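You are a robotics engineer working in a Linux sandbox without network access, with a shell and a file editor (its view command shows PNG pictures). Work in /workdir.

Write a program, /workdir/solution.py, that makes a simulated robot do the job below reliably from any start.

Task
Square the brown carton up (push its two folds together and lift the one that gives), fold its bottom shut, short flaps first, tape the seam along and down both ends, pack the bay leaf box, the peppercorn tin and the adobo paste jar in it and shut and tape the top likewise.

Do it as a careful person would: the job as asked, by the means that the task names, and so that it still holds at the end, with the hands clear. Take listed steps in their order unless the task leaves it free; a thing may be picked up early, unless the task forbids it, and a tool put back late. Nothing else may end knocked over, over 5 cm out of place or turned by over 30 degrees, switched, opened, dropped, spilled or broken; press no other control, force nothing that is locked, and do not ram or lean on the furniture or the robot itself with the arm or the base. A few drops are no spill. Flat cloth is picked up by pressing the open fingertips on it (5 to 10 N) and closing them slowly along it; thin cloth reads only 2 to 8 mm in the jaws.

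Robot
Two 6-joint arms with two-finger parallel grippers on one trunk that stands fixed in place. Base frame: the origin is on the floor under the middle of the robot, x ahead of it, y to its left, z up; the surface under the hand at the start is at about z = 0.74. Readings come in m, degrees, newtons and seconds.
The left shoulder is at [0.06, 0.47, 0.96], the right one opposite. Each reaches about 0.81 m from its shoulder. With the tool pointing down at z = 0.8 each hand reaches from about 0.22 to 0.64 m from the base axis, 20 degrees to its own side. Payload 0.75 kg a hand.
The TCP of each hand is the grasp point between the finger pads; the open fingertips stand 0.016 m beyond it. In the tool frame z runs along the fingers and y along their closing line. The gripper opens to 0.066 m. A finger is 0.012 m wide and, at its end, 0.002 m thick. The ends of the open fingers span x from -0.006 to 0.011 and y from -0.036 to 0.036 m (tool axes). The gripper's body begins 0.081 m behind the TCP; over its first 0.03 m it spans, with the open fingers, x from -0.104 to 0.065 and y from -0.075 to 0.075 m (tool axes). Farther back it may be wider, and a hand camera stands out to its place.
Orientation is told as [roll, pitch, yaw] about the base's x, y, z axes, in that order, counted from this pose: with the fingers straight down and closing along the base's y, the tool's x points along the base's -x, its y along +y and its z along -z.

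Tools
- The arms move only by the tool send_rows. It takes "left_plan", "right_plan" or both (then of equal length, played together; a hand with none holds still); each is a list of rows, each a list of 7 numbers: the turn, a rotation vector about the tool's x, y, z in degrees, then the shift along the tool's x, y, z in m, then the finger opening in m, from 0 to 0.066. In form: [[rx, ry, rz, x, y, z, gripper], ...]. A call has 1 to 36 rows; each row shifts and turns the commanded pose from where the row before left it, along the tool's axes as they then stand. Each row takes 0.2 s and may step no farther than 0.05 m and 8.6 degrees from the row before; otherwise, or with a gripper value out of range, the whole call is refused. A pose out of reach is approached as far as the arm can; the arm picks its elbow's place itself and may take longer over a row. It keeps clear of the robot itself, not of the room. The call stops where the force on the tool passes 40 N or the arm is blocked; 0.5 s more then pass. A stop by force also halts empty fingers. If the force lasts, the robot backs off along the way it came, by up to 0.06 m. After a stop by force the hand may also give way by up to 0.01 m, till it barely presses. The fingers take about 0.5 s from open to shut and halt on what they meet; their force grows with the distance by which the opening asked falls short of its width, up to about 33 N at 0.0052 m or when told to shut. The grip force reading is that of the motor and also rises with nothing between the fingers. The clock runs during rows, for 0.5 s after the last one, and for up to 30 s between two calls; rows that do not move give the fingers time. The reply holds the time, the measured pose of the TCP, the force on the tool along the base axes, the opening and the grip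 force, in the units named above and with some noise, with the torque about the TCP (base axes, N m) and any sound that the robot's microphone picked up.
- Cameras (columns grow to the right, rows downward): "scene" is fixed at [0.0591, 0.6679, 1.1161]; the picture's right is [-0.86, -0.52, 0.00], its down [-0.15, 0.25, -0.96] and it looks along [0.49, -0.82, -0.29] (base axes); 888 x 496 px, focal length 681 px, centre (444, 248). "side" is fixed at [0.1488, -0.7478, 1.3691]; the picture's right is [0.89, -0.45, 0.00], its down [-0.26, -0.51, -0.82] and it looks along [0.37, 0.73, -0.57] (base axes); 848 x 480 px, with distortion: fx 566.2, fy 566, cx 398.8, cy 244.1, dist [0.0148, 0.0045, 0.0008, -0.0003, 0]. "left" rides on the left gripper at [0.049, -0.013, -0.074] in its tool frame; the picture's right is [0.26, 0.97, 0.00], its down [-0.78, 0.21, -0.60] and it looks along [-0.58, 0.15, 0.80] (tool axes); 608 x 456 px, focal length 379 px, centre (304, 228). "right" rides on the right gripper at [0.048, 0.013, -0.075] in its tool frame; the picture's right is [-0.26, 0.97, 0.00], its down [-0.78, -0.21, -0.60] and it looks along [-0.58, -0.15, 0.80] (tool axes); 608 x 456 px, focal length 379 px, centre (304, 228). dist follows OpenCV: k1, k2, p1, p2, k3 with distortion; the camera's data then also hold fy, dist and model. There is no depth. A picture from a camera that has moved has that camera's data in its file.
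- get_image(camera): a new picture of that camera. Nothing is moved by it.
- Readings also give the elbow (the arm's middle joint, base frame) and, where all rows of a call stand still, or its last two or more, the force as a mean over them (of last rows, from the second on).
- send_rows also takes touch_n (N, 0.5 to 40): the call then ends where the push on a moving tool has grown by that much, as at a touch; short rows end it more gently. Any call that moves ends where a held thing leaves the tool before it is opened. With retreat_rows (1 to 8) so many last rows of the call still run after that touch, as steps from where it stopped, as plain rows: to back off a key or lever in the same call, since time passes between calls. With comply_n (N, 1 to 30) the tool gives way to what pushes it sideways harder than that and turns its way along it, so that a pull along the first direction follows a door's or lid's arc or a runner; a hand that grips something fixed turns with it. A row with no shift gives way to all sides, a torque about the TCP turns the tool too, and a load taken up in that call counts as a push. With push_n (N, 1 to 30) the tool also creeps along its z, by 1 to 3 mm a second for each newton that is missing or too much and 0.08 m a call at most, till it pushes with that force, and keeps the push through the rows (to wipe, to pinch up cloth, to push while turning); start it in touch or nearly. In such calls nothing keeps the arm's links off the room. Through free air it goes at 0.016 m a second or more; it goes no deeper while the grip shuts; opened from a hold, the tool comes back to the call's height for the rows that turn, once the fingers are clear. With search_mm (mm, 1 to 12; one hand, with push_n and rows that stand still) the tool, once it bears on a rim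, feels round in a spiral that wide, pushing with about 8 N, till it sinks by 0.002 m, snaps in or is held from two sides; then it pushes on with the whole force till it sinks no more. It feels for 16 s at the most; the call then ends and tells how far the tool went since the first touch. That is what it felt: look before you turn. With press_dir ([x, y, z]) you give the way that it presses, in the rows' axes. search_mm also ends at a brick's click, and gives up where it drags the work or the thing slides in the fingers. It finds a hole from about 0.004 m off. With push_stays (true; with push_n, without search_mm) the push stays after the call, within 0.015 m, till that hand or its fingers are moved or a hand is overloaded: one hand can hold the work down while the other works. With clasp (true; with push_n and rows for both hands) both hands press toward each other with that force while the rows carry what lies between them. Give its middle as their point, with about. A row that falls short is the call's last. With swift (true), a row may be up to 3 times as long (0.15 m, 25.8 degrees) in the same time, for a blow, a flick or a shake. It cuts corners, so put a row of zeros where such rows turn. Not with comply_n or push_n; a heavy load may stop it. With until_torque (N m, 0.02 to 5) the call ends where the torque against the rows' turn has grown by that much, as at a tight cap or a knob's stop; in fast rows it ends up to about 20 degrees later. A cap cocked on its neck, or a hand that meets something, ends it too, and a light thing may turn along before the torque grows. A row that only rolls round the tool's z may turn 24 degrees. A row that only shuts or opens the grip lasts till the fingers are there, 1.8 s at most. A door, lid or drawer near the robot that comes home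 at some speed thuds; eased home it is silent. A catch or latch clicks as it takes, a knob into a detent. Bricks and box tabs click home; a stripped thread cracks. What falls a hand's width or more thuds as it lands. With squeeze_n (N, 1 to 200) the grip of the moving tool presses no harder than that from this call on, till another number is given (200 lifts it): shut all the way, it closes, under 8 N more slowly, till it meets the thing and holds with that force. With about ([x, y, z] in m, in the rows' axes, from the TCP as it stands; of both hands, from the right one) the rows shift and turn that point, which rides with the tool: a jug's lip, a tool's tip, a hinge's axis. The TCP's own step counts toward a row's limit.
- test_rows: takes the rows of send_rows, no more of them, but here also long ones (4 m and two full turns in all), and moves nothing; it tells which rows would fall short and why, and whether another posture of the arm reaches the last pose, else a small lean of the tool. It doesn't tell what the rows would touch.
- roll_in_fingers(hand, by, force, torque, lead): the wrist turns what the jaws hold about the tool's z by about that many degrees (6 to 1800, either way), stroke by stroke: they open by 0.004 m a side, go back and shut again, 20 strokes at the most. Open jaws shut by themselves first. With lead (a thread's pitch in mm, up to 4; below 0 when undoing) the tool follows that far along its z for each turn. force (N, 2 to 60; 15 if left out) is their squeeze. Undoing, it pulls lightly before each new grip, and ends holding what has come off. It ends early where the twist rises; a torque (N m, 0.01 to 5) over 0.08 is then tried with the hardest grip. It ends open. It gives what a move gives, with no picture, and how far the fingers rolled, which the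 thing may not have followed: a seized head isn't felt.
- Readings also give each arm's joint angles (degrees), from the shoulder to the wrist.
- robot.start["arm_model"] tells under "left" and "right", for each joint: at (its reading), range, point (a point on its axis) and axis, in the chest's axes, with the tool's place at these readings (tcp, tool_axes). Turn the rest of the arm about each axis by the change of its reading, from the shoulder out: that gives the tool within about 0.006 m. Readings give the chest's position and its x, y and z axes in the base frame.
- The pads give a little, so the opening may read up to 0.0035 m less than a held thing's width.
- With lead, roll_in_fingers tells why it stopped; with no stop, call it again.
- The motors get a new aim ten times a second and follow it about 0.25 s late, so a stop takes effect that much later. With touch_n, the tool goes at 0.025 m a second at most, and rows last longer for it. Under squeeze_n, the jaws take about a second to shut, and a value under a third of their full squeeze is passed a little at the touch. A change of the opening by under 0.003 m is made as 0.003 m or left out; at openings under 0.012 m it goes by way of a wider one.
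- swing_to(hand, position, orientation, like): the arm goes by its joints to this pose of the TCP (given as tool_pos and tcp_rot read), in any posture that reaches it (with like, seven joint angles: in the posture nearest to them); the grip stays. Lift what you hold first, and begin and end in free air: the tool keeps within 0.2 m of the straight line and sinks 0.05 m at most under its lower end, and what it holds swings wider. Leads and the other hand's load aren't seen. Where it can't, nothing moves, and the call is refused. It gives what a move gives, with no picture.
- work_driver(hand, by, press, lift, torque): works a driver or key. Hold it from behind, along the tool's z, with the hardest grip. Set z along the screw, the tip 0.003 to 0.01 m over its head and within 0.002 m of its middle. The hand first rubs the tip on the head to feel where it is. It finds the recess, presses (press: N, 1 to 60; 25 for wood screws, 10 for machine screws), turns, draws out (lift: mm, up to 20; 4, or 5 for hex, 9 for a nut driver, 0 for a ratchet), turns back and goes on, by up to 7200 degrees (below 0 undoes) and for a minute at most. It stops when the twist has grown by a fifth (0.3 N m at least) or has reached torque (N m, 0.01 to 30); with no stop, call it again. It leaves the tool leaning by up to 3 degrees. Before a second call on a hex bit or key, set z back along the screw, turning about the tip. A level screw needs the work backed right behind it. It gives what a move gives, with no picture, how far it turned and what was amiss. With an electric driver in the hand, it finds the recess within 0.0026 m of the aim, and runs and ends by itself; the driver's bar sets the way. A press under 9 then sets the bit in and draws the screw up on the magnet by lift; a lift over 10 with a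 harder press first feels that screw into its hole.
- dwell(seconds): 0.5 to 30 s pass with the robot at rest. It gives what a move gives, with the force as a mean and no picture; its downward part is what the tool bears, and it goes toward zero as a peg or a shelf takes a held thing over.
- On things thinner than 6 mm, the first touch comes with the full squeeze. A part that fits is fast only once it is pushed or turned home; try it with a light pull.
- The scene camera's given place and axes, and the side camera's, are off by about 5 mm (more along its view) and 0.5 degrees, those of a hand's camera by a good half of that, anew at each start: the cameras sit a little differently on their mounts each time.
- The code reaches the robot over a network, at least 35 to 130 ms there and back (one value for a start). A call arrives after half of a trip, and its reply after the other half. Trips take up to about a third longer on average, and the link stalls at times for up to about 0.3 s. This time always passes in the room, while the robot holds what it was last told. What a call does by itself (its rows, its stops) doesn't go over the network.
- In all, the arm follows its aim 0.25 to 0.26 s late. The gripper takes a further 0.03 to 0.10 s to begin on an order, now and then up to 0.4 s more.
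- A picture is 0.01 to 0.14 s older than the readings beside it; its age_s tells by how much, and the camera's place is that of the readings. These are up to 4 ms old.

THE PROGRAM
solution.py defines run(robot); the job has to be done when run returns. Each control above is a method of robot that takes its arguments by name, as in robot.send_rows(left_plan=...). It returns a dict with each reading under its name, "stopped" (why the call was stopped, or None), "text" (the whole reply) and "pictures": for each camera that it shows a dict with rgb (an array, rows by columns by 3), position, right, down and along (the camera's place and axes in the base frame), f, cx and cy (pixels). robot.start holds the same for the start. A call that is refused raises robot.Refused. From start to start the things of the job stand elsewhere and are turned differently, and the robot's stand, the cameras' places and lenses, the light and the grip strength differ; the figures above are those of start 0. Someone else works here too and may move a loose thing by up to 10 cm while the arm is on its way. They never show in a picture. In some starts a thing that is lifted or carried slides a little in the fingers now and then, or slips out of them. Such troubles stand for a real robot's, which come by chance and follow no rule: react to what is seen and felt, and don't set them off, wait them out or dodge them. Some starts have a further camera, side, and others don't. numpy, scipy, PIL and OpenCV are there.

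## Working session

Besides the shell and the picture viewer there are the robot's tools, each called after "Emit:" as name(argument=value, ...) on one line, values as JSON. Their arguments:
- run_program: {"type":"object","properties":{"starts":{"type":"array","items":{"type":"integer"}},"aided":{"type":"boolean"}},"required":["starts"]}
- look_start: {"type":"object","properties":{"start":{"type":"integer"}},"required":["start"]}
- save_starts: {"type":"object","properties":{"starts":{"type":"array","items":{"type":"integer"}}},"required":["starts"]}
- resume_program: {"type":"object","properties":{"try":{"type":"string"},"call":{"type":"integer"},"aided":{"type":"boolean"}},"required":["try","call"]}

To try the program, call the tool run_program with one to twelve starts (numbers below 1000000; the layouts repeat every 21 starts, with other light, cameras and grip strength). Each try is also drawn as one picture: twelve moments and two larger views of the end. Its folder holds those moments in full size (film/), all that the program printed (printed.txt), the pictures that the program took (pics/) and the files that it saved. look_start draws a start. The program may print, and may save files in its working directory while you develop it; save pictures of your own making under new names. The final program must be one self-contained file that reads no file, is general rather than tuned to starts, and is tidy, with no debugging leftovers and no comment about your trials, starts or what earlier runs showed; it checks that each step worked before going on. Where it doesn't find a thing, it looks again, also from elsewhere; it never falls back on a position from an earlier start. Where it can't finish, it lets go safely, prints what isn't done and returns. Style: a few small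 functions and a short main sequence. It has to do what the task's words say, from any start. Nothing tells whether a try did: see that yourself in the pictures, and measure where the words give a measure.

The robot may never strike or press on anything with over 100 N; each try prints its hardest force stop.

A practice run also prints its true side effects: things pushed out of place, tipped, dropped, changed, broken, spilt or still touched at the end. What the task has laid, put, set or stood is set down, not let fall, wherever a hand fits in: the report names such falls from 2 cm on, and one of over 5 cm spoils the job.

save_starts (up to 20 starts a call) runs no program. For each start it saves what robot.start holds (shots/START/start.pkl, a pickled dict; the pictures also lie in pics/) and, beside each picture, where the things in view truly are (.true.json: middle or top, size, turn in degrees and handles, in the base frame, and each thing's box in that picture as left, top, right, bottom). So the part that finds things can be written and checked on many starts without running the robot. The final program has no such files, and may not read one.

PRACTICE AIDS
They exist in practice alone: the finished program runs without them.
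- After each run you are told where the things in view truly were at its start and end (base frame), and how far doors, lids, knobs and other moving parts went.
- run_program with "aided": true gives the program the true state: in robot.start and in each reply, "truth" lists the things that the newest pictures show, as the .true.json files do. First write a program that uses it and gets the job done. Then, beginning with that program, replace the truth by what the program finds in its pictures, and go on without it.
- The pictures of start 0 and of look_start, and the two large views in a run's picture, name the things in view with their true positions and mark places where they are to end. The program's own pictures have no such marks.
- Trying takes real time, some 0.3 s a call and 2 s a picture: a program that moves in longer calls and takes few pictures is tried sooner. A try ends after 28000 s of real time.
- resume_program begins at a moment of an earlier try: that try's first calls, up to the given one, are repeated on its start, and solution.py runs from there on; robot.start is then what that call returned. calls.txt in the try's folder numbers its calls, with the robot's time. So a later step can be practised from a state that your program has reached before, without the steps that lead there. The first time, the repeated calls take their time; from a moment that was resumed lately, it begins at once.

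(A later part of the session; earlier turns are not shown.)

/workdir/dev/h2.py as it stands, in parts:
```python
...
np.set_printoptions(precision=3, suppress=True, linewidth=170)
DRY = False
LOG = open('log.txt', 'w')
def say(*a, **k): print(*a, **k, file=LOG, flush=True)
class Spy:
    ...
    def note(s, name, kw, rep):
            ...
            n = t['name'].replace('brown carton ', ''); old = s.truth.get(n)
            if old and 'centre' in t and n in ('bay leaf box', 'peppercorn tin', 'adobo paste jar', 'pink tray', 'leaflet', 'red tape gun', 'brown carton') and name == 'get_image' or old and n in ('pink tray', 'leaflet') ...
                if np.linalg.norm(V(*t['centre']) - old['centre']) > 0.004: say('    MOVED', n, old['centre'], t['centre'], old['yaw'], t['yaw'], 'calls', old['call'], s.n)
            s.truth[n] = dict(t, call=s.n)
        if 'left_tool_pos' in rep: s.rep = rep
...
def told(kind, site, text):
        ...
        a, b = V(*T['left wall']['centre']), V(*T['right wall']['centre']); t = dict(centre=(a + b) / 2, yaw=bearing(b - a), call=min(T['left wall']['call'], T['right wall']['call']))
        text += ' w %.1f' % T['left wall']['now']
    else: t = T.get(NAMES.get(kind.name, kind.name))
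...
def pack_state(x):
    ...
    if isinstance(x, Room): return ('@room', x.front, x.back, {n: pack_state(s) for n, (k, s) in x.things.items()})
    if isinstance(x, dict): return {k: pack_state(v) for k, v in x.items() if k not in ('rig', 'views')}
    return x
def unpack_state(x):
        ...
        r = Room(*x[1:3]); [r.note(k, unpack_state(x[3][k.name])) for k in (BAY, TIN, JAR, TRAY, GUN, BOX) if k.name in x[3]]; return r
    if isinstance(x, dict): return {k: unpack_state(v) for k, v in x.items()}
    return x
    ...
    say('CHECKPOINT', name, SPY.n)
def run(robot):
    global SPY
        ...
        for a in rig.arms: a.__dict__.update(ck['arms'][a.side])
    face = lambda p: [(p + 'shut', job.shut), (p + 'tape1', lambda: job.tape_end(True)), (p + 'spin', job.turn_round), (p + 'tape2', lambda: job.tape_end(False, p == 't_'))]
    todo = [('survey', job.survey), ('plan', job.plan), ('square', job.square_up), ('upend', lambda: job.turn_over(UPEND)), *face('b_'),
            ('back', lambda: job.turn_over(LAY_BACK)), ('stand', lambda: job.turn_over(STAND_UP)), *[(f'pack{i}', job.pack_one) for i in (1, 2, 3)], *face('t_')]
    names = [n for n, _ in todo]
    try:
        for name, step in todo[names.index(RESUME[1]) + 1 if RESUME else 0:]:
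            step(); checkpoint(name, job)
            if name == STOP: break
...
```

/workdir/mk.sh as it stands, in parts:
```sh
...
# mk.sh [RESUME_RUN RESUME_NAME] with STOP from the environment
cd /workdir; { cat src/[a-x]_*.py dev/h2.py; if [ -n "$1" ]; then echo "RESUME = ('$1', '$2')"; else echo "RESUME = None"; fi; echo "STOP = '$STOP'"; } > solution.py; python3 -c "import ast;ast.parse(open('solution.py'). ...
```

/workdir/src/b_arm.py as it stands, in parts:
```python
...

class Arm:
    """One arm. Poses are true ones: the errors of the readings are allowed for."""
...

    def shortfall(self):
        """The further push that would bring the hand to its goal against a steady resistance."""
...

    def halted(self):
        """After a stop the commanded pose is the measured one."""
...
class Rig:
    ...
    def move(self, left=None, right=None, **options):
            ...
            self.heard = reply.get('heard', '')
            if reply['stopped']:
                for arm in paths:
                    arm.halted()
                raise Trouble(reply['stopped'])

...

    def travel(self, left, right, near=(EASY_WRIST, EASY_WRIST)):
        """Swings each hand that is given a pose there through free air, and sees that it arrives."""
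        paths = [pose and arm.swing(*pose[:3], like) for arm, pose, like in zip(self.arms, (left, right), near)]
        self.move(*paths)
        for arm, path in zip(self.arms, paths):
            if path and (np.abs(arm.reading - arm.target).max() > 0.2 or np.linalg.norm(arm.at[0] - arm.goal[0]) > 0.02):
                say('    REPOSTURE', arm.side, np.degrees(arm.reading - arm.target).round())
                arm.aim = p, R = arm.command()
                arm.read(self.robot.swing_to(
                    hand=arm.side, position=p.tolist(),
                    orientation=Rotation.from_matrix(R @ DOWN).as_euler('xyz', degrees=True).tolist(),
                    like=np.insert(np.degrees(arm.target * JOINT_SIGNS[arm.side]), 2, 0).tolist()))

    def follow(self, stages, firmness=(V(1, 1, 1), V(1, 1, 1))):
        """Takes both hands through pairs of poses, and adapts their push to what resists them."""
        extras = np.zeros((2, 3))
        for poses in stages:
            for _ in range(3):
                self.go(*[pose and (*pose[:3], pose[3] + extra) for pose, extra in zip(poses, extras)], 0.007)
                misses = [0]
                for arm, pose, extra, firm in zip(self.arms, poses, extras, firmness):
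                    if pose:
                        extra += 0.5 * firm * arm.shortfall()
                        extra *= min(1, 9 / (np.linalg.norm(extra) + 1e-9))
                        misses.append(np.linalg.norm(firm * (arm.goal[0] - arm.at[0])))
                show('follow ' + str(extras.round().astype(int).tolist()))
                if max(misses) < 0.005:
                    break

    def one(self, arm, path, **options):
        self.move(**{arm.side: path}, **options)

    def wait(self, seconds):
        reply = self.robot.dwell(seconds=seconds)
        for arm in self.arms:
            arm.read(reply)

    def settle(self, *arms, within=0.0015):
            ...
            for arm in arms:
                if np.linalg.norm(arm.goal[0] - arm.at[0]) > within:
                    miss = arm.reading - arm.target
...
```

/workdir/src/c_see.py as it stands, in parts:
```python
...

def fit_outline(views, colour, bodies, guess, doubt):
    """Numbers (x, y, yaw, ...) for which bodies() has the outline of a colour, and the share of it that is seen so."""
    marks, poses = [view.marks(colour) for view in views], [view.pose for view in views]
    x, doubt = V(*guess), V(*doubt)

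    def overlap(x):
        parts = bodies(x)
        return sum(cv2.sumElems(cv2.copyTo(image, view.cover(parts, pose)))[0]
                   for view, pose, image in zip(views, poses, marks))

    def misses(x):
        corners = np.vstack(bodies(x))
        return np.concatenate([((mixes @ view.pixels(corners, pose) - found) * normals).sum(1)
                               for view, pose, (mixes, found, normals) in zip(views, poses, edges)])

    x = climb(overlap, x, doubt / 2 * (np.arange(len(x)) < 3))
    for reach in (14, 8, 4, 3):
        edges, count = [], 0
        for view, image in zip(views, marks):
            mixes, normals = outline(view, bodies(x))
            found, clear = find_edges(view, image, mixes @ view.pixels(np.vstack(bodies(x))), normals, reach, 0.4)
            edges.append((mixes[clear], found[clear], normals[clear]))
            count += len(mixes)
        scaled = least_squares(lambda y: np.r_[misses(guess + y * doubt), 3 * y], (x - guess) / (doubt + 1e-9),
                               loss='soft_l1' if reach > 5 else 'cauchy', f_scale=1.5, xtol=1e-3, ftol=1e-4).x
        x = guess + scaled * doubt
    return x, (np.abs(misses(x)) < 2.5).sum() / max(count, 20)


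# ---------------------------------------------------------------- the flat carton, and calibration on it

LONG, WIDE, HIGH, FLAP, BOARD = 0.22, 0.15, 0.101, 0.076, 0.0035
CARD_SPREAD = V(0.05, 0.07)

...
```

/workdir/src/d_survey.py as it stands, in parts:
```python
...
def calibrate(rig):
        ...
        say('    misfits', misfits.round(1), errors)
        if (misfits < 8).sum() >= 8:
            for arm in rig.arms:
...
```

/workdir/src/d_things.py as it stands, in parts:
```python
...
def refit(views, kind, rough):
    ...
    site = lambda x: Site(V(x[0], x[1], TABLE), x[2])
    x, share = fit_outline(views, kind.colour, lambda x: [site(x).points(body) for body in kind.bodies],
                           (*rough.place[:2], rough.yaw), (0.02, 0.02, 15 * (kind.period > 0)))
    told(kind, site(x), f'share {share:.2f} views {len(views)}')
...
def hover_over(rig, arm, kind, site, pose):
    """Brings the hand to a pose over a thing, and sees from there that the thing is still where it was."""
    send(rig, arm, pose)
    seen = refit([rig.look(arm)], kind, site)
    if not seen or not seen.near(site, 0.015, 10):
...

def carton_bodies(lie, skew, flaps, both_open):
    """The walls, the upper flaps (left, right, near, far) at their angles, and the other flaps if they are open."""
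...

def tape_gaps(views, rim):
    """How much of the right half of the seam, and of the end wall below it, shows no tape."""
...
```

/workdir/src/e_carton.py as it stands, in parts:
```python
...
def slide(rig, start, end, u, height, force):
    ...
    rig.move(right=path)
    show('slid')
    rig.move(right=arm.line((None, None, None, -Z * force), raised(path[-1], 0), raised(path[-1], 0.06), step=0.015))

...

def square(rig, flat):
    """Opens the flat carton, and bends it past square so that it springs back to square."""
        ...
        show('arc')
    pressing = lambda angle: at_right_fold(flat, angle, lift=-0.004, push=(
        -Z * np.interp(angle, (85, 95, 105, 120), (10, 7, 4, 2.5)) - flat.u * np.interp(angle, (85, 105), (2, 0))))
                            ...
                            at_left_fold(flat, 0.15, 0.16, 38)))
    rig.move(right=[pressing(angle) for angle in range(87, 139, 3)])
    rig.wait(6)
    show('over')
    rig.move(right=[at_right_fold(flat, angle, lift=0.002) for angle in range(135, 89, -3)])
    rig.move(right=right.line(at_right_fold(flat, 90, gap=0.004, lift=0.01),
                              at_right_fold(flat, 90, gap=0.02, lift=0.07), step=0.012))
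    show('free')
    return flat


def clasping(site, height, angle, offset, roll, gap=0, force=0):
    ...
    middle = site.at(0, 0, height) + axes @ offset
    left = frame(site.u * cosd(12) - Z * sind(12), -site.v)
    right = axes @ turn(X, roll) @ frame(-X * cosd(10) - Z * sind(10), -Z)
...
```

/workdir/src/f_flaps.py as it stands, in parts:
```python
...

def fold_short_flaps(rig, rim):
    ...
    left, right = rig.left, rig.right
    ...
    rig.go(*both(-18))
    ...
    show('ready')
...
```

View /workdir/view/a.png

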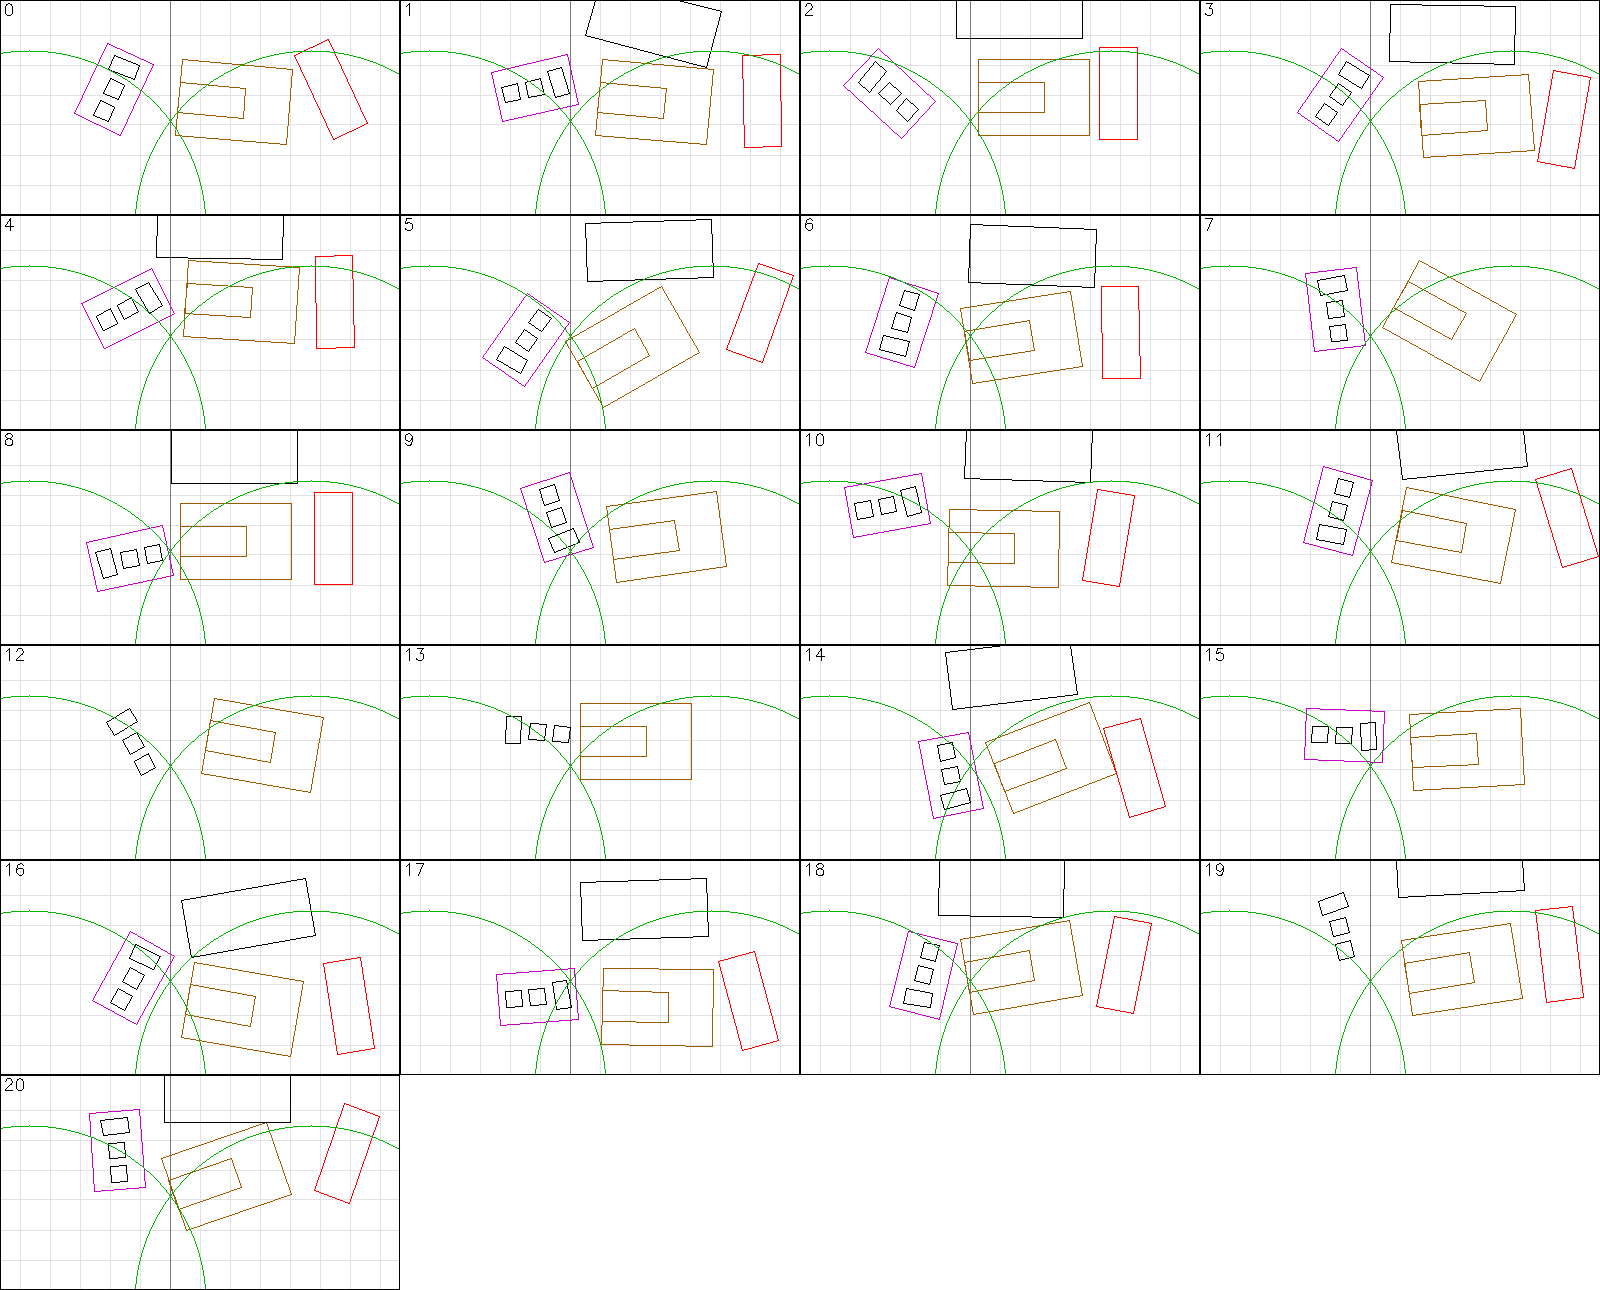

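```bash
cd /workdir; cp -r src old/src_066; python3 - <<'E'
exec(open('tools/ed.py').read())
# ---- arms
between('src/b_arm.py','    def shortfall(self):','    def halted','''    def compliance(self):
        """How far the hand gives to a force, as a matrix."""
        J = jacobian(self.side, self.target)[:3]
        return J / STIFFNESS @ J.T

    def miss(self):
        return self.goal[0] - self.at[0]

''')
between('src/b_arm.py','    def travel(self','    def one(self','''    def travel(self, left, right, near=(EASY_WRIST, EASY_WRIST)):
        """Swings each hand that is given a pose there through free air, and sees that it arrives."""
        paths = [pose and arm.swing(*pose[:3], like) for arm, pose, like in zip(self.arms, (left, right), near)]
        self.move(*paths)
        for arm, path in zip(self.arms, paths):
            if path and (np.abs(arm.reading - arm.target).max() > 0.2 or np.linalg.norm(arm.miss()) > 0.02):
                say('    REPOSTURE', arm.side, np.degrees(arm.reading - arm.target).round())
                self.anchor(arm)

    def anchor(self, arm):
        """Gives an arm its commanded pose and posture outright, where rows only add to the last."""
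        p, R = arm.command()
        try:
            reply = self.robot.swing_to(
                hand=arm.side, position=p.tolist(),
                orientation=Rotation.from_matrix(R @ DOWN).as_euler('xyz', degrees=True).tolist(),
                like=np.insert(np.degrees(arm.target * JOINT_SIGNS[arm.side]), 2, 0).tolist())
        except self.robot.Refused as refusal:
            raise Trouble(f'the {arm.side} arm cannot swing: {refusal}') from None
        arm.aim = p, R
        arm.read(reply)

    def follow(self, hands, angles, strength=1.15):
        """Bends a flap by the poses hands(angle, strength), and adapts the strength to how the flap keeps up."""
        for angle in angles:
            pushes = [strong[3] - weak[3] for weak, strong in zip(hands(angle, 0), hands(angle, 1))]
            for _ in range(3):
                self.go(*hands(angle, strength), 0.007)
                behind = sum(push @ arm.miss() for arm, push in zip(self.arms, pushes))
                give = sum(push @ arm.compliance() @ push for arm, push in zip(self.arms, pushes))
                show(f'follow {angle} k{strength:.2f} lag{1000 * behind / np.linalg.norm(pushes, axis=1).max():.0f}')
                strength = np.clip(strength + np.clip(0.6 * behind / give, -0.25, 0.2), 0.5, 1.9)
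                if behind < 0.007 * np.linalg.norm(pushes, axis=1).max():
                    break
        return strength

''')
sub('src/b_arm.py','if np.linalg.norm(arm.goal[0] - arm.at[0]) > within:','if np.linalg.norm(arm.miss()) > within:')
sub('src/b_arm.py','''            if reply['stopped']:
                for arm in paths:
                    arm.halted()
''','''            if reply['stopped']:
                for arm in paths:
                    arm.halted()
''')
# ---- flaps
between('src/f_flaps.py','def fold_short_flaps','    for inward, first in','''def fold_short_flaps(rig, rim):
    """Folds both at once, so that the light carton stays put, then bends each past level."""
    left, right = rig.left, rig.right
    both = lambda angle: (left_on_short(rim, angle), right_on_short(rim, -rim.u, angle))
    rig.travel(*[raised(pose, 0.06) for pose in both(-18)])
    rig.go(*both(-18))
    rig.settle(left, right)
    show('ready')
    for angles in (np.arange(-12, 31, 3), np.arange(33, 81, 3)):
        rig.move(*zip(*[both(angle) for angle in angles]))
        show('short')
    rig.move(left=left.line(raised(left_on_short(rim.moved(u=-0.1), 0), 0.05),
                            after=[left_on_short(rim, angle, 0) for angle in range(72, 0, -8)]))
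    show('left off')
''')
sub('src/f_flaps.py','''        rig.move(right=[right_on_short(rim, inward, angle, 0) for angle in range(105, 40, -8)])
        rig.go(None, raised(right_on_short(rim, inward, 45, 0), 0.06))
''','''        back = [right_on_short(rim, inward, angle, 0) for angle in range(105, 40, -8)]
        rig.move(right=right.line(raised(back[-1], 0.06), after=back))
''')
between('src/f_flaps.py','def wedging','def fold_near_flap','''def wedging(rim, depth, grip, down=0, back=0):
    axes = frame(-Z * cosd(7) - rim.v * sind(7), -rim.v)
    return with_tip(rim.at(0, 0.028, -depth), axes, grip, -Z * down - rim.v * back)


def left_on_near(rim, angle, strength=0):
    point, normal = on_flap(rim, rim.v, angle, np.interp(angle, (20, 65), (0.061, 0.052)), -0.008)
    axes = pointing(rim.yaw + 56, np.interp(angle, (0, 40, 70), (68, 62, 58)))
    return with_tip(point, axes, 0, normal * crease_force(angle) * strength)


''')
between('src/f_flaps.py','    wedged = right.pose','    rig.move(left.line(raised(left_on_near(rim, -30), 0.08)','''    rig.go(left_on_near(rim, 0), None, 0.007)
    rig.follow(lambda angle, strength: (left_on_near(rim, angle, strength),
                                        wedging(rim, depth, grip, 5, 0.9 * strength * crease_force(angle) * cosd(angle))),
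               (7, 14, 21, 28, 36, 45, 54, 63, 72), 1.25)
    rig.wait(2)
    rig.move([left_on_near(rim, angle) for angle in range(65, -11, -6)], [wedging(rim, depth, grip, 5)])
''')
between('src/f_flaps.py','def right_on_far','def holding','''def right_on_far(rim, angle, strength=0, gap=0.03):
    point, normal = on_flap(rim, -rim.v, angle, np.interp(angle, (50, 90), (0.064, 0.052)), -0.005)
    push = normal * strength * crease_force(angle) - Z * np.interp(angle, (0, 15, 45, 80, 90), (0, 4, 1, 1, 3.5))
    return pad_on(point, -rim.v, -rim.u, push, np.interp(angle, (50, 80), (0, -12)), gap)


''')
between('src/f_flaps.py','def fold_long_flaps','    away = bracing','''def fold_long_flaps(rig, rim, first):
    """Folds the far flap on from an angle against the bracing left hand, which then shuts the near one and holds both."""
    left, right = rig.left, rig.right
    before = right_on_far(rim, first - 10)[:3]
    rig.travel(raised(bracing(rim, 0.04), 0.13), raised(right_on_far(rim, 10), 0.06))
    rig.move(left=left.line(bracing(rim, 0.03), bracing(rim, 0.02)), right=right.line(raised(before, 0.04), before))
    rig.settle(left, right)
    rig.go(bracing(rim), right_on_far(rim, first), 0.007)
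    rig.follow(lambda angle, strength: (bracing(rim, 0, strength * crease_force(angle) * cosd(angle)),
                                        right_on_far(rim, angle, strength)),
               [angle for angle in (7, 14, 22, 30, 40, 50, 60, 70, 80) if angle > first], 1)
    rig.move(left.line(bracing(rim), step=0.007), right.line(right_on_far(rim, 90, 0.9), right_on_far(rim, 90, 0.9, 0), step=0.005))
''')
# ---- carton
sub('src/e_carton.py','''    show('slid')
''','''    p, R, grip, push = path[-1]
    if np.linalg.norm(arm.miss()[:2]) > 0.004:
        rig.go(None, (p + arm.miss() * V(1, 1, 0), R, grip, push))
    show('slid')
''')
between('src/e_carton.py','def square(','    pressing = lambda','''def square(rig, flat, first, last):
    """Raises the walls of the lying carton from one angle to another, past square, from which it springs back."""
    left, right = rig.left, rig.right
    rig.travel(at_left_fold(flat, 0.01, 0.09), at_right_fold(flat, first, gap=0.012, lift=0.09))
    rig.go(at_left_fold(flat, 0.008, 0.012), at_right_fold(flat, first, gap=0.012, lift=0.02), 0.02)
    rig.settle(left, right)
    rig.go(at_left_fold(flat, 0.008, push=-Z), at_right_fold(flat, first, gap=0.012), 0.005)
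    flat = flat.moved(u=-0.008)
    rig.go(None, at_right_fold(flat, first), 0.005)
    rig.go(*squeezing(flat, first))
    show('in')
    for angles in (range(2, 31, 2), range(33, 85, 3)):
        if angles[-1] > first:
            rig.move(*zip(*[squeezing(flat, angle) for angle in angles if angle > first]))
            show('arc')
            if max(np.linalg.norm(arm.miss()) for arm in rig.arms) > 0.022:
                raise Trouble('the walls did not rise with the fingers')
''')
sub('src/e_carton.py','for angle in range(87, 139, 3)])','for angle in np.linspace(87, last, 18)])')
sub('src/e_carton.py','for angle in range(135, 89, -3)])','for angle in np.linspace(last - 3, 90, 16)])')
sub('src/e_carton.py','''    show('free')
    return flat
''','''    show('free')
''')
sub('src/e_carton.py','left = frame(site.u * cosd(12) - Z * sind(12), -site.v)','left = frame(site.u * cosd(21) - Z * sind(21), -site.v)')
# ---- seeing the carton
between('src/c_see.py','def fit_outline','# ---------------------------------------------------------------- the flat','''def fit_outline(views, colour, bodies, guess, doubt):
    """Numbers (x, y, yaw, ...) for which bodies() has the outline of a colour.

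    Also returns the share of the outline that is seen there, and by how many pixels the colour prevails within it.
    """
    marks, poses = [view.marks(colour) for view in views], [view.pose for view in views]
    x, doubt = V(*guess), V(*doubt)

    def overlap(x):
        parts = bodies(x)
        return sum(cv2.sumElems(cv2.copyTo(image, view.cover(parts, pose)))[0]
                   for view, pose, image in zip(views, poses, marks))

    def misses(x):
        corners = np.vstack(bodies(x))
        return np.concatenate([((mixes @ view.pixels(corners, pose) - found) * normals).sum(1)
                               for view, pose, (mixes, found, normals) in zip(views, poses, edges)])

    x = climb(overlap, x, doubt / 2 * ((np.arange(len(x)) < 3) | (doubt > 10)))
    for reach in (14, 8, 4, 3):
        edges, count = [], 0
        for view, image in zip(views, marks):
            mixes, normals = outline(view, bodies(x))
            found, clear = find_edges(view, image, mixes @ view.pixels(np.vstack(bodies(x))), normals, reach, 0.4)
            edges.append((mixes[clear], found[clear], normals[clear]))
            count += len(mixes)
        scaled = least_squares(lambda y: np.r_[misses(guess + y * doubt), 3 * y], (x - guess) / (doubt + 1e-9),
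                               loss='soft_l1' if reach > 5 else 'cauchy', f_scale=1.5, xtol=1e-3, ftol=1e-4).x
        x = guess + scaled * doubt
    return x, (np.abs(misses(x)) < 2.5).sum() / max(count, 20), overlap(x)


''')
sub('src/d_things.py','    x, share = fit_outline(views, kind.colour, lambda x: [site(x).points(body) for body in kind.bodies],\n                           (','    x, share, _ = fit_outline(views, kind.colour, lambda x: [site(x).points(body) for body in kind.bodies],\n                              (')
between('src/d_things.py','def carton_bodies','def tape_gaps','''# Angles of the left, right, near and far flap.
STANDING, SHORT_IN, NEAR_IN, AJAR, SHUT = (0, 0, 0, 0), (66, 66, 0, 0), (87, 87, 45, 0), (87, 87, 50, 50), (90, 90, 90, 90)


class Carton(namedtuple('Carton', 'site lie flaps open_below skew')):
    """The carton as it is, or may be: flaps are the upper ones, and skew is 90 when it is flat."""

    @property
    def rim(self):
        return self.site.moved(z=MIDDLE[self.lie] + RIM)

    def but(self, **changes):
        return self._replace(**changes)

    def bodies(self):
        """The corners of the walls and of each flap that stands out from them."""
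        bodies = [block((-END, END), (-SIDE_WALL, SIDE_WALL), (-RIM - 0.001, RIM + 0.001))]
        for azimuth, angle in zip((0, 180, 90, -90), self.flaps):
            half, reach, sunk = (0.108, 0.0765, 0) if azimuth % 180 else (0.073, 0.1115, 0.003)
            for side, fold in [(1, angle)] + [(-1, 0)] * self.open_below:
                flap = block((-0.002, 0.0015), (-half, half), (0, FLAP)) @ ry(math.radians(fold)).T
                bodies.append(Site(NONE, azimuth).points(flap + V(-reach, 0, RIM - sunk)) * V(1, 1, side))
        if self.lie == 'lying':
            rise = V(sind(self.skew), 0, cosd(self.skew))
            shape, middle = np.array([X, -rise, Y]), Z * BOARD + rise * WIDE / 2
        else:
            shape, middle = np.array([X, heading(90 - self.skew), Z]), Z * MIDDLE[self.lie]
        return [self.site.points(body @ shape + middle) for body in bodies]


def carton_views(rig, arms, carton):
    """Pictures of the carton from above its left and its right end."""
    eyes = {rig.left: V(-0.09, 0.2, 0.36), rig.right: V(-0.05, -0.22, 0.36)}
    spot = carton.site.at(0, 0, MIDDLE[carton.lie] + 0.02)
    rig.travel(*[arm in arms and looking(arm.side, spot + eyes[arm], spot, bearing(-eyes[arm])) for arm in rig.arms])
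    return [rig.look(arm) for arm in arms]


def fit_carton(views, guess):
    """How well the pictures bear a guess out (pixels, and share of the outline), and the guess with its site and skew refined."""
    at = lambda x: guess.but(site=Site(V(x[0], x[1], TABLE), x[2]), skew=x[3])
    loose = guess.open_below * (15 if guess.lie == 'lying' else 0.7)
    x, share, pixels = fit_outline(views, CARD, lambda x: at(x).but(flaps=x[4:]).bodies(),
                                   (*guess.site.place[:2], guess.site.yaw, guess.skew, *guess.flaps),
                                   (0.05, 0.05, 20, loose, 8, 8, 8, 8))
    FITS.append(f'{guess.lie[:3]}/{guess.site.yaw:.0f}/{x[3]:.1f}/{"/".join("%.0f" % a for a in x[4:])} {share:.2f} {pixels / 1000:.1f}k')
    return pixels, share, at(x)


''')
sub('src/d_survey.py','(misfits < 8).sum() >= 8','(misfits < 10).sum() >= 7')
# ---- planner
sub('src/h_plan.py','''                over(-alone.gap(flat.points(FLAT_RIM)), -0.03, 0.008)]''','''                over(-alone.gap(flat.points(FLAT_RIM)), -0.03, 0.008), alone.strain('right', raised(pivoting(gun, 44), 0.07), [GUN])]''')
between('src/i_pack.py','def halfway','def check_held','''def halfway(room, kind, grasp):
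    """The cost of the best free spot where the right hand can take a thing over, that spot, and the grasp that sets it down."""
    tray, best = room.site(TRAY), (np.inf, None, None)
    for x, y, yaw in itertools.product(np.arange(room.front + 0.04, room.back - 0.03, 0.015),
                                       np.arange(-0.01, 0.19, 0.015), (35, 55, 75, 95)):
        item = Site(V(x, y, TABLE), yaw)
        foot = item.points(rim_points(kind))
        on_tray = np.all(np.abs((foot - tray.place) @ tray.axes)[:, :2] < V(0.069, 0.114))
        cost = over(-room.gap(foot, (kind, TRAY) if on_tray else (kind,)), -0.018, 0.005) + ((y - 0.07) / 0.1) ** 2
        if cost < min(best[0], 8):
            cost += grasp_cost(room, kind, item, Grasp('right', yaw, PACKING_TILT, 0.02 * (kind is BAY)))
            for azimuth in ((yaw, yaw - 180) if kind.period else (yaw - 40, yaw - 130)) * (cost < best[0]):
                way = Grasp(grasp.side, azimuth, grasp.tilt, grasp.along)
                best = min(best, (cost + grasp_cost(room, kind, item, way), item, way), key=lambda choice: choice[0])
    return best


def route(room, kind):
    """The cost of packing a thing, its first grasp, and the spot and grasp to set it down with if it needs a second."""
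    direct = *packing_grasp(room, kind, room.site(kind)), None
    if direct[0] < 3:
        return direct
    cost, grasp = fetching_grasp(room, kind, room.site(kind))
    further, *relay = halfway(room, kind, grasp)
    return direct if direct[0] < 3 + cost + further else (3 + cost + further, grasp, relay)


''')
between('src/i_pack.py','def grasp_cost','def packing_grasp','''def grasp_cost(room, kind, item, grasp):
    pose = grasping(kind, item, grasp)
    stages = pose, raised(pose, LIFT[grasp.side])
    if any(inverse(grasp.side, *stage[:2]) is None for stage in stages):
        return 1000.0
    return float(max(room.strain(grasp.side, stage, (kind, TRAY), 0.013) for stage in stages))


''')
sub('src/i_pack.py','PACKING_TILT = 27\n',"PACKING_TILT = 27\nLIFT = {'left': 0.08, 'right': 0.2}              # the right hand has to pass over the carton\n")
sub('src/i_pack.py','grasp_cost(room, kind, item, grasp, 0.2)','grasp_cost(room, kind, item, grasp)')
sub('src/i_pack.py','grasp_cost(room, kind, item, grasp, 0.07)','grasp_cost(room, kind, item, grasp)')
between('src/i_pack.py','def pick(','def put_in','''def pick(rig, arm, kind, item, grasp):
    send(rig, arm, raised(grasping(kind, item, grasp), LIFT[arm.side]))
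    item = hover_over(rig, arm, kind, item, raised(grasping(kind, item, grasp), 0.06))
    pose = grasping(kind, item, grasp)
    rig.one(arm, arm.line(raised(pose, 0.03)))
    rig.settle(arm)
    rig.one(arm, arm.line(pose, step=0.008))
    rig.settle(arm)
    rig.one(arm, [(*pose[:2], 0, NONE)] * 6, squeeze_n=9 if kind is BAY else 16)
    show('gripped', kind)
    check_held(arm, kind)
    rig.one(arm, arm.line(raised(arm.pose, 0.03), raised(arm.pose, LIFT[arm.side]), step=0.018))
    show('lifted', kind)
    check_held(arm, kind)
    rig.look(arm)


def put_down(rig, arm, kind, item, grasp):
    pose = grasping(kind, item, grasp, 0)
    send(rig, arm, raised(pose, LIFT[arm.side]))
    rig.one(arm, arm.line(raised(pose, 0.02), step=0.02))
    rig.settle(arm)
    rig.one(arm, arm.line(raised(pose, -0.002), step=0.005))
    show('put', kind)
    check_held(arm, kind)
    rig.one(arm, arm.line(*[(None, None, OPEN)] * 4, raised((*pose[:2], OPEN), LIFT[arm.side]), step=0.015))
    show('let go', kind)


''')
sub('src/d_things.py','''    send(rig, arm, pose)
    seen = refit''','''    rig.one(arm, arm.line(pose))
    seen = refit''')
sub('src/g_tape.py','''    gun = hover_over(rig, arm, GUN, gun, raised(pivoting(gun, 0, OPEN), 0.11))''','''    send(rig, arm, raised(pivoting(gun, 0, OPEN), 0.15))
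    gun = hover_over(rig, arm, GUN, gun, raised(pivoting(gun, 0, OPEN), 0.11))''')
sub('src/g_tape.py','''    rig.go(None, raised(arm.pose, 0.1), 0.015)
''','''    rig.go(None, raised(arm.pose, 0.07), 0.015)
    show('lifted', 1)
    rig.look(arm)
''')
sub('src/g_tape.py','rig.travel(None, raised(pivoting(gun, 44), 0.1))','rig.travel(None, raised(pivoting(gun, 44), 0.07))')
sub('src/g_tape.py',"""    show('nose down', 1)
""","""    show('nose down', 1)
    rig.look(arm)
""")
open('src/k_job.py','w').write('''

# ---------------------------------------------------------------- the job

class Job:
    """The steps of the job. Each sees what came of it, and can be begun again after trouble."""

    def __init__(self, rig):
        self.rig = rig
        self.guesses = []               # what the carton may be like, the likeliest first
        self.in_hand = None             # the arm that holds something, and how to put that back
        self.waiting = [BAY, TIN, JAR]

    def survey(self):
        rig = self.rig
        flat, views = calibrate(rig)
        foot = flat.points(FLAT_RIM)[:, 0]
        room = self.room = Room(min(0.29, foot.min()), foot.max() + 0.02)
        if room.back < 0.57:
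            behind = V(room.back, HOME.place[1], TABLE)
            room.back = max(room.back, bare_depth(view_from(rig, rig.right, behind + V(-0.17, 0, 0.42), behind), behind))
        say('    front %.3f back %.3f (%.3f)' % (room.front, room.back, foot.max() + 0.02))
        for arm, kind, side in ((rig.right, GUN, V(0.45, -0.57, TABLE)), (rig.left, TRAY, V(0.48, 0.15, TABLE))):
            room.note(kind, look_for(rig, arm, kind, find(views, kind, side, 0.3) or Site(side, 0)))
        for kind in self.waiting:
            room.note(kind, look_for(rig, rig.left, kind, find(views, kind, room.site(TRAY).place, 0.15) or room.site(TRAY)))
        park(rig, rig.left)
        self.gun_home, self.carton = room.site(GUN), Carton(flat, 'lying', STANDING, True, 88)

    def make_room(self):
        """Chooses where to work, and moves the gun aside if it is in the way there."""
        room = self.room
        self.squaring = squaring_site(room, self.carton.site)
        self.sites = {'inverted': working_site(room, UPEND, [GUN]), 'lying': lying_site(room),
                      'upright': working_site(room, STAND_UP, [GUN, *self.waiting])}
        clasps = [(self.squaring, UPEND, False), (self.sites['inverted'], UPEND, True),
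                  (self.sites['lying'], STAND_UP, False), (self.sites['upright'], STAND_UP, True)]
        self.parking = parking_site(room, self.gun_home, self.squaring, clasps)
        if not parking_site(room, room.site(GUN), self.squaring, clasps[:2]).near(room.site(GUN), 0.012, 5):
            self.fetch_gun()
            self.lay_gun(self.parking)

    def fetch_gun(self):
        gun = self.room.note(GUN, look_for(self.rig, self.rig.right, GUN, self.room.site(GUN)))
        self.in_hand = self.rig.right, lambda: self.lay_gun(gun)
        take_gun(self.rig, gun)

    def lay_gun(self, site):
        lay_gun_down(self.rig, self.room.note(GUN, site))
        self.in_hand = None

    def see(self, arms=None):
        """Finds the carton again, and which of the guesses about it is right."""
        for _ in range(3):
            self.views = carton_views(self.rig, arms or self.rig.arms, self.guesses[0])
            fits = [fit_carton(self.views, guess) for guess in self.guesses]
            _, share, self.carton = max(fits, key=lambda fit: fit[0])
            told(BOX, self.carton.site, '')
            if share > 0.4 and self.carton.site.near(self.guesses[0].site, 0.05, 360):
                self.guesses = [self.carton]
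                return self.carton
            self.guesses = [guess.but(site=Site(self.carton.site.place, guess.site.yaw)) for guess in self.guesses]
        raise Trouble('the carton is not seen as it should be')

    def expect(self, **changes):
        """Notes what a move should make of the carton, beside what it was before."""
        self.guesses = [self.carton.but(**changes), self.carton]

    def bring(self, goal, distance=0.015, degrees=6):
        for _ in range(4):
            before = self.carton
            if before.site.near(goal, distance, degrees):
                return
            self.expect(site=goal)
            steer(self.rig, before.rim.moved(z=-0.025), self.guesses[0].rim.moved(z=-0.025))
            self.see()
        raise Trouble('the carton could not be moved to its place')

    def place_flat(self):
        for tries in range(4):
            flat = look_for(self.rig, self.rig.right, FLAT, self.carton.site.moved(u=0.075)).moved(u=-0.075)
            self.carton = self.carton.but(site=flat, skew=90)
            if flat.near(self.squaring, 0.008 + 0.004 * tries, 3 + tries):
                return
            self.expect(site=self.squaring)
            slide(self.rig, flat, self.squaring, 0.075, 0.009, 12)
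            self.carton = self.guesses[0]
        raise Trouble('the flat carton could not be moved to its place')

    def square_up(self):
        last = 138
        for _ in range(4):
            if self.carton.skew > 80:
                self.place_flat()
            self.guesses = [self.carton.but(skew=skew) for skew in (0, 40, 80)]
            square(self.rig, self.carton.site, min(84, 90 - self.carton.skew), last)
            if self.see().skew < 5:
                return
            last += 5 * (self.carton.skew < 20)
        raise Trouble('the carton does not stay square')

    def turn_over(self, how):
        before = self.carton
        if before.lie == how.before:
            self.expect(site=self.sites[how.after], lie=how.after, flaps=STANDING, open_below=how is UPEND,
                        skew=before.skew * (how is UPEND))
            tumble(self.rig, before.site, self.sites[how.after], how)
            self.see()
        if self.carton.lie != how.after:
            raise Trouble('the carton did not turn over')

    def shut(self):
        """Folds the upper flaps, and leaves the left hand holding the long ones down."""
        rig = self.rig
        self.bring(self.sites[self.carton.lie])
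        for before, after, fold in ((STANDING, SHORT_IN, fold_short_flaps), (SHORT_IN, NEAR_IN, fold_near_flap)):
            if self.carton.flaps == before:
                self.expect(flaps=after)
                fold(rig, self.carton.rim)
                if self.see().flaps != after:
                    raise Trouble('a flap did not stay folded')
        before = self.carton
        if before.flaps == SHUT:
            return take_hold(rig, before.rim)
        self.guesses = [before.but(flaps=flaps) for flaps in (SHUT, AJAR, NEAR_IN)]
        fold_long_flaps(rig, before.rim, 30 * (before.flaps == AJAR))
        if self.see([rig.right]).flaps != SHUT:
            raise Trouble('the long flaps are not shut')

    def tape_end(self, last=False):
        """Shuts the carton, and tapes the right half of its seam and the end wall below that."""
        rig = self.rig
        self.shut()
        rim = self.carton.rim
        self.guesses = [self.carton, self.carton.but(flaps=AJAR)]
        self.fetch_gun()
        tape_half(rig, rim)
        let_go(rig, rim)
        self.lay_gun(self.gun_home if last else self.parking)
        if self.see().flaps != SHUT:
            raise Trouble('the tape does not hold the flaps')
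        say('    tape gaps', tape_gaps(self.views, self.carton.rim))

    def turn_round(self):
        lie = self.carton.lie
        middle = turning_site(self.room, MIDDLE[lie] + RIM - 0.025).place
        for site in (Site(middle, -130), Site(middle, -220), self.sites[lie].moved(yaw=-180)):
            if self.carton.site.yaw > site.yaw - 8:
                self.bring(site, 0.02, 8)
        self.carton = self.carton.but(site=self.carton.site.moved(yaw=180))
        self.guesses = [self.carton]

    def next_to_pack(self):
        """The first thing that can be packed with ease, or else the easiest, and its route."""
        routes = []
        for kind in self.waiting:
            routes.append((*route(self.room, kind), kind))
            say('    route', kind.name, '%.1f' % routes[-1][0], routes[-1][1], routes[-1][2] and (routes[-1][2][0].place[:2], routes[-1][2][1]))
            if routes[-1][0] < 9:
                break
        cost, grasp, relay, kind = min(routes, key=lambda choice: choice[0])
        if cost > 200:
            raise Trouble(f'the {kind.name} is out of reach')
        return kind, grasp, relay

    def pack_one(self):
        rig, room = self.rig, self.room
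        room.note(BOX, self.carton.site)
        for _ in range(4):
            kind, grasp, relay = self.next_to_pack()
            arm = getattr(rig, grasp.side)
            park(rig, rig.left if arm is rig.right else rig.right)
            before = room.site(kind)
            item = room.note(kind, look_for(rig, arm, kind, before))
            if not item.near(before, 0.02, 360) or kind.period and abs(sind(item.yaw - before.yaw)) > 0.17:
                continue
            self.in_hand = arm, lambda: put_down(rig, arm, kind, item, grasp)
            pick(rig, arm, kind, item, grasp)
            if relay:
                put_down(rig, arm, kind, room.note(kind, relay[0]), relay[1])
                self.in_hand = None
                continue
            put_in(rig, kind, self.carton.site)
            self.in_hand = None
            self.waiting.remove(kind)
            del room.things[kind.name]
            view = view_from(rig, arm, self.carton.site.at(0, 0, 0.38), self.carton.site.place, 40)
            (rough := find([view], kind, self.carton.site.place, 0.13)) and refit([view], kind, rough)
            return self.see()
        raise Trouble(f'the {kind.name} could not be brought to the carton')

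    def withdraw(self):
        """Lifts both hands clear, and puts back what one of them holds."""
        rig = self.rig
        rig.move(*[arm.line(*way_out(arm), step=0.015) for arm in rig.arms])
        for arm in rig.arms:
            rig.anchor(arm)
        if self.in_hand:
            (arm, put_back), self.in_hand = self.in_hand, None
            if arm.grip == 0 and arm.opening > 0.012:
                put_back()
            arm.load, arm.lever = (0, NONE), NONE

    def insist(self, step, *details):
        """Tries a step till it works; after trouble, withdraws and looks at the carton first."""
        for tries in range(4):
            try:
                if tries:
                    self.withdraw()
                    if self.guesses:
                        self.see()
                return step(*details)
            except Trouble as error:
                trouble = error
                say('TROUBLE', error, '@', [f.name for f in traceback.extract_tb(error.__traceback__)][1:])
        raise trouble
''')
sub('src/h_plan.py','''def parking_site(room, flat, boxes):
    """Where the gun is out of the way of the flat carton and the right hand."""
    home = room.site(GUN)
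''','''def parking_site(room, home, flat, boxes):
    """Where near its home the gun is out of the way of the flat carton and the right hand."""
''')
sub('src/b_arm.py','''class Arm:''','''def way_out(arm):
    """Poses that take a hand's push off, back it away a little and lift it as far as the arm reaches."""
    p, R = arm.at
    back = p - R[:, 2] * V(0.015, 0.015, 0)
    top = V(*back[:2], max(p[2] + 0.02, min(p[2] + 0.17, 1.05)))
    for _ in range(20):
        if np.linalg.norm(top - R[:, 2] * HAND - SHOULDER[arm.side]) > 0.57:
            top = top + 0.01 * unit((SHOULDER[arm.side] - top) * V(1, 1, 0))
    return [(point, R, arm.grip, NONE) for point in (back, top)]


class Arm:''')
# ---- harness
s=open('dev/h2.py').read()
s=s.replace("DRY = False\n","DRY = False\nFITS = []\n")
s=s.replace("""        text += ' w %.1f' % T['left wall']['now']""","""        text += ' w %.1f' % T['left wall']['now'] + ' | ' + ' | '.join(FITS); FITS.clear()""")
i=s.index("            if old and 'centre' in t and n in"); j=s.index("            s.truth[n] =")
s=s[:i]+"""            if old and 'centre' in t and n in ('bay leaf box', 'peppercorn tin', 'adobo paste jar', 'pink tray', 'leaflet', 'red tape gun', 'brown carton'):
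                far = all(np.linalg.norm(V(*r[h + '_tool_pos']) - c) > (0.13 if 'tin' in n or 'jar' in n or 'bay' in n else 0.22) for r in (rep, s.rep) if 'left_tool_pos' in r for h in ('left', 'right') for c in (V(*t['centre']), V(*old['centre'])))
                if (far or n in ('pink tray', 'leaflet')) and np.linalg.norm(V(*t['centre']) - old['centre']) > 0.006: say('    MOVED', n, old['centre'], t['centre'], old['yaw'], t['yaw'], t['tilt'], 'calls', old['call'], s.n)
"""+s[j:]
s=s.replace("    if isinstance(x, dict): return {k: pack_state(v) for k, v in x.items() if k not in ('rig', 'views')}","    if isinstance(x, Carton): return ('@carton', pack_state(x.site), *x[1:])\n    if isinstance(x, Kind): return ('@kind', x.name)\n    if isinstance(x, list): return [pack_state(v) for v in x]\n    if isinstance(x, dict): return {k: pack_state(v) for k, v in x.items() if k not in ('rig', 'views')}")
s=s.replace("    if isinstance(x, dict): return {k: unpack_state(v)","    if isinstance(x, tuple) and x and isinstance(x[0], str) and x[0] == '@carton': return Carton(unpack_state(x[1]), *x[2:])\n    if isinstance(x, tuple) and x and isinstance(x[0], str) and x[0] == '@kind': return next(k for k in (BAY, TIN, JAR) if k.name == x[1])\n    if isinstance(x, list): return [unpack_state(v) for v in x]\n    if isinstance(x, dict): return {k: unpack_state(v)")
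i=s.index("    face = lambda p"); j=s.index("    names = [n for")
s=s[:i]+"    todo = steps_of(job)\n"+s[j:]
s=s.replace("def run(robot):","""def steps_of(job):
    face = lambda p: [(p + 'tape1', job.tape_end), (p + 'spin', job.turn_round), (p + 'tape2', lambda: job.tape_end(p == 't_'))]
    return [('survey', job.survey), ('plan', job.make_room), ('square', job.square_up), ('upend', lambda: job.turn_over(UPEND)), *face('b_'),
            ('back', lambda: job.turn_over(LAY_BACK)), ('stand', lambda: job.turn_over(STAND_UP)), *[(f'pack{i}', job.pack_one) for i in (1, 2, 3)], *face('t_')]
def run(robot):""")
s=s.replace("            step(); checkpoint(name, job)","            job.insist(step); checkpoint(name, job)")
open('dev/h2.py','w').write(s)
s=open('tools/dry2.py').read()
s=s.replace("'    half','    pack','    fetch'","'    route',")
s=s.replace("job.flat.moved","job.carton.site.moved")
s=s.replace("fit_box=lambda views,site,lie,flaps,both:(site,0,V(*flaps),1 if flaps!=AJAR else .5)","fit_carton=lambda views,g:(1 if g is job.guesses[0] else 0,1,g)")
s=s.replace("if travel and job.lie!='flat':","if travel and job.carton.skew<45:").replace("job.lie","job.carton.lie").replace("job.flaps","job.carton.flaps").replace("job.box","job.carton.site").replace("if hasattr(job,'room'):","if hasattr(job,'carton'):")
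i=s.index("    face = lambda p"); j=s.index("    try:\n        for STEP")
s=s[:i]+"    todo=steps_of(job)\n"+s[j:]
s=s.replace("seen=set()","seen=set(); H=open('/workdir/dev/h2.py').read(); exec(H[H.index('def steps_of'):H.index('def run(robot)')])")
open('tools/dry2.py','w').write(s)
sub('tools/plans.py','parking_site(room,sq,','parking_site(room,room.site(GUN),sq,')
E
(python3 tools/dry2.py "range(0,21,2)" > /tmp/d0.txt 2>&1 &); python3 tools/dry2.py "range(1,21,2)" > /tmp/d1.txt 2>&1; sleep 25; cat /tmp/d0.txt /tmp/d1.txt | cut -c1-700
```

```text
FAILED pack1 ['kdir/src/k_job.py", line 157, in next_to_pack', 'e "/workdir/src/i_pack.py", line 70, in route', '"/workdir/src/i_pack.py", line 58, in halfway'] can't multiply sequence by non-int of type 'numpy.bool'
# 0 t 520 calls 240 
FAILED pack1 ['kdir/src/k_job.py", line 157, in next_to_pack', 'e "/workdir/src/i_pack.py", line 70, in route', '"/workdir/src/i_pack.py", line 58, in halfway'] can't multiply sequence by non-int of type 'numpy.bool'
# 2 t 521 calls 240 
FAILED pack1 ['kdir/src/k_job.py", line 157, in next_to_pack', 'e "/workdir/src/i_pack.py", line 70, in route', '"/workdir/src/i_pack.py", line 58, in halfway'] can't multiply sequence by non-int of type 'numpy.bool'
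# 4 t 541 calls 240 
FAILED pack1 ['kdir/src/k_job.py", line 157, in next_to_pack', 'e "/workdir/src/i_pack.py", line 70, in route', '"/workdir/src/i_pack.py", line 58, in halfway'] can't multiply sequence by non-int of type 'numpy.bool'
# 6 t 515 calls 240 
FAILED pack1 ['kdir/src/k_job.py", line 157, in next_to_pack', 'e "/workdir/src/i_pack.py", line 70, in route', '"/workdir/src/i_pack.py", line 58, in halfway'] can't multiply sequence by non-int of type 'numpy.bool'
# 8 t 515 calls 240 stand:tumble:114 l adobo paste jar 2; stand:tumble:116 l adobo paste jar 2; stand:tumble:117 l adobo paste jar 5
FAILED pack1 ['kdir/src/k_job.py", line 157, in next_to_pack', 'e "/workdir/src/i_pack.py", line 70, in route', '"/workdir/src/i_pack.py", line 58, in halfway'] can't multiply sequence by non-int of type 'numpy.bool'
# 10 t 540 calls 241 
FAILED pack1 ['kdir/src/k_job.py", line 157, in next_to_pack', 'e "/workdir/src/i_pack.py", line 70, in route', '"/workdir/src/i_pack.py", line 58, in halfway'] can't multiply sequence by non-int of type 'numpy.bool'
# 12 t 518 calls 240 
FAILED pack3 ['kdir/src/k_job.py", line 157, in next_to_pack', 'e "/workdir/src/i_pack.py", line 70, in route', '"/workdir/src/i_pack.py", line 58, in halfway'] can't multiply sequence by non-int of type 'numpy.bool'
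# 14 t 616 calls 270 square:square:60 l bay leaf box 5; square:square:68 l peppercorn tin -2; stand:tumble:114 l peppercorn tin 2; stand:tumble:116 l peppercorn tin 2; stand:tumble:117 l peppercorn tin 2 adobo paste jar 5; pack1:pick:85 r peppercorn tin 5
FAILED pack1 ['kdir/src/k_job.py", line 157, in next_to_pack', 'e "/workdir/src/i_pack.py", line 70, in route', '"/workdir/src/i_pack.py", line 58, in halfway'] can't multiply sequence by non-int of type 'numpy.bool'
# 16 t 500 calls 225 
FAILED pack1 ['kdir/src/k_job.py", line 157, in next_to_pack', 'e "/workdir/src/i_pack.py", line 70, in route', '"/workdir/src/i_pack.py", line 58, in halfway'] can't multiply sequence by non-int of type 'numpy.bool'
# 18 t 528 calls 240 
FAILED pack1 ['kdir/src/k_job.py", line 157, in next_to_pack', 'e "/workdir/src/i_pack.py", line 70, in route', '"/workdir/src/i_pack.py", line 58, in halfway'] can't multiply sequence by non-int of type 'numpy.bool'
# 20 t 499 calls 224 
FAILED pack1 ['kdir/src/k_job.py", line 157, in next_to_pack', 'e "/workdir/src/i_pack.py", line 70, in route', '"/workdir/src/i_pack.py", line 58, in halfway'] can't multiply sequence by non-int of type 'numpy.bool'
# 1 t 505 calls 224 
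FAILED pack1 ['kdir/src/k_job.py", line 157, in next_to_pack', 'e "/workdir/src/i_pack.py", line 70, in route', '"/workdir/src/i_pack.py", line 58, in halfway'] can't multiply sequence by non-int of type 'numpy.bool'
# 3 t 505 calls 224 
FAILED pack1 ['kdir/src/k_job.py", line 157, in next_to_pack', 'e "/workdir/src/i_pack.py", line 70, in route', '"/workdir/src/i_pack.py", line 58, in halfway'] can't multiply sequence by non-int of type 'numpy.bool'
# 5 t 521 calls 240 
FAILED pack1 ['kdir/src/k_job.py", line 157, in next_to_pack', 'e "/workdir/src/i_pack.py", line 70, in route', '"/workdir/src/i_pack.py", line 58, in halfway'] can't multiply sequence by non-int of type 'numpy.bool'
# 7 t 512 calls 224 
FAILED pack1 ['kdir/src/k_job.py", line 157, in next_to_pack', 'e "/workdir/src/i_pack.py", line 70, in route', '"/workdir/src/i_pack.py", line 58, in halfway'] can't multiply sequence by non-int of type 'numpy.bool'
# 9 t 542 calls 240 
FAILED pack1 ['kdir/src/k_job.py", line 157, in next_to_pack', 'e "/workdir/src/i_pack.py", line 70, in route', '"/workdir/src/i_pack.py", line 58, in halfway'] can't multiply sequence by non-int of type 'numpy.bool'
# 11 t 503 calls 224 
FAILED pack1 ['kdir/src/k_job.py", line 157, in next_to_pack', 'e "/workdir/src/i_pack.py", line 70, in route', '"/workdir/src/i_pack.py", line 58, in halfway'] can't multiply sequence by non-int of type 'numpy.bool'
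# 13 t 526 calls 240 
FAILED pack1 ['kdir/src/k_job.py", line 157, in next_to_pack', 'e "/workdir/src/i_pack.py", line 70, in route', '"/workdir/src/i_pack.py", line 58, in halfway'] can't multiply sequence by non-int of type 'numpy.bool'
# 15 t 507 calls 224 
FAILED pack1 ['kdir/src/k_job.py", line 157, in next_to_pack', 'e "/workdir/src/i_pack.py", line 70, in route', '"/workdir/src/i_pack.py", line 58, in halfway'] can't multiply sequence by non-int of type 'numpy.bool'
# 17 t 532 calls 241 square:square:60 l bay leaf box -8; square:square:68 l bay leaf box -7
FAILED pack1 ['kdir/src/k_job.py", line 157, in next_to_pack', 'e "/workdir/src/i_pack.py", line 70, in route', '"/workdir/src/i_pack.py", line 58, in halfway'] can't multiply sequence by non-int of type 'numpy.bool'
# 19 t 515 calls 224 
```

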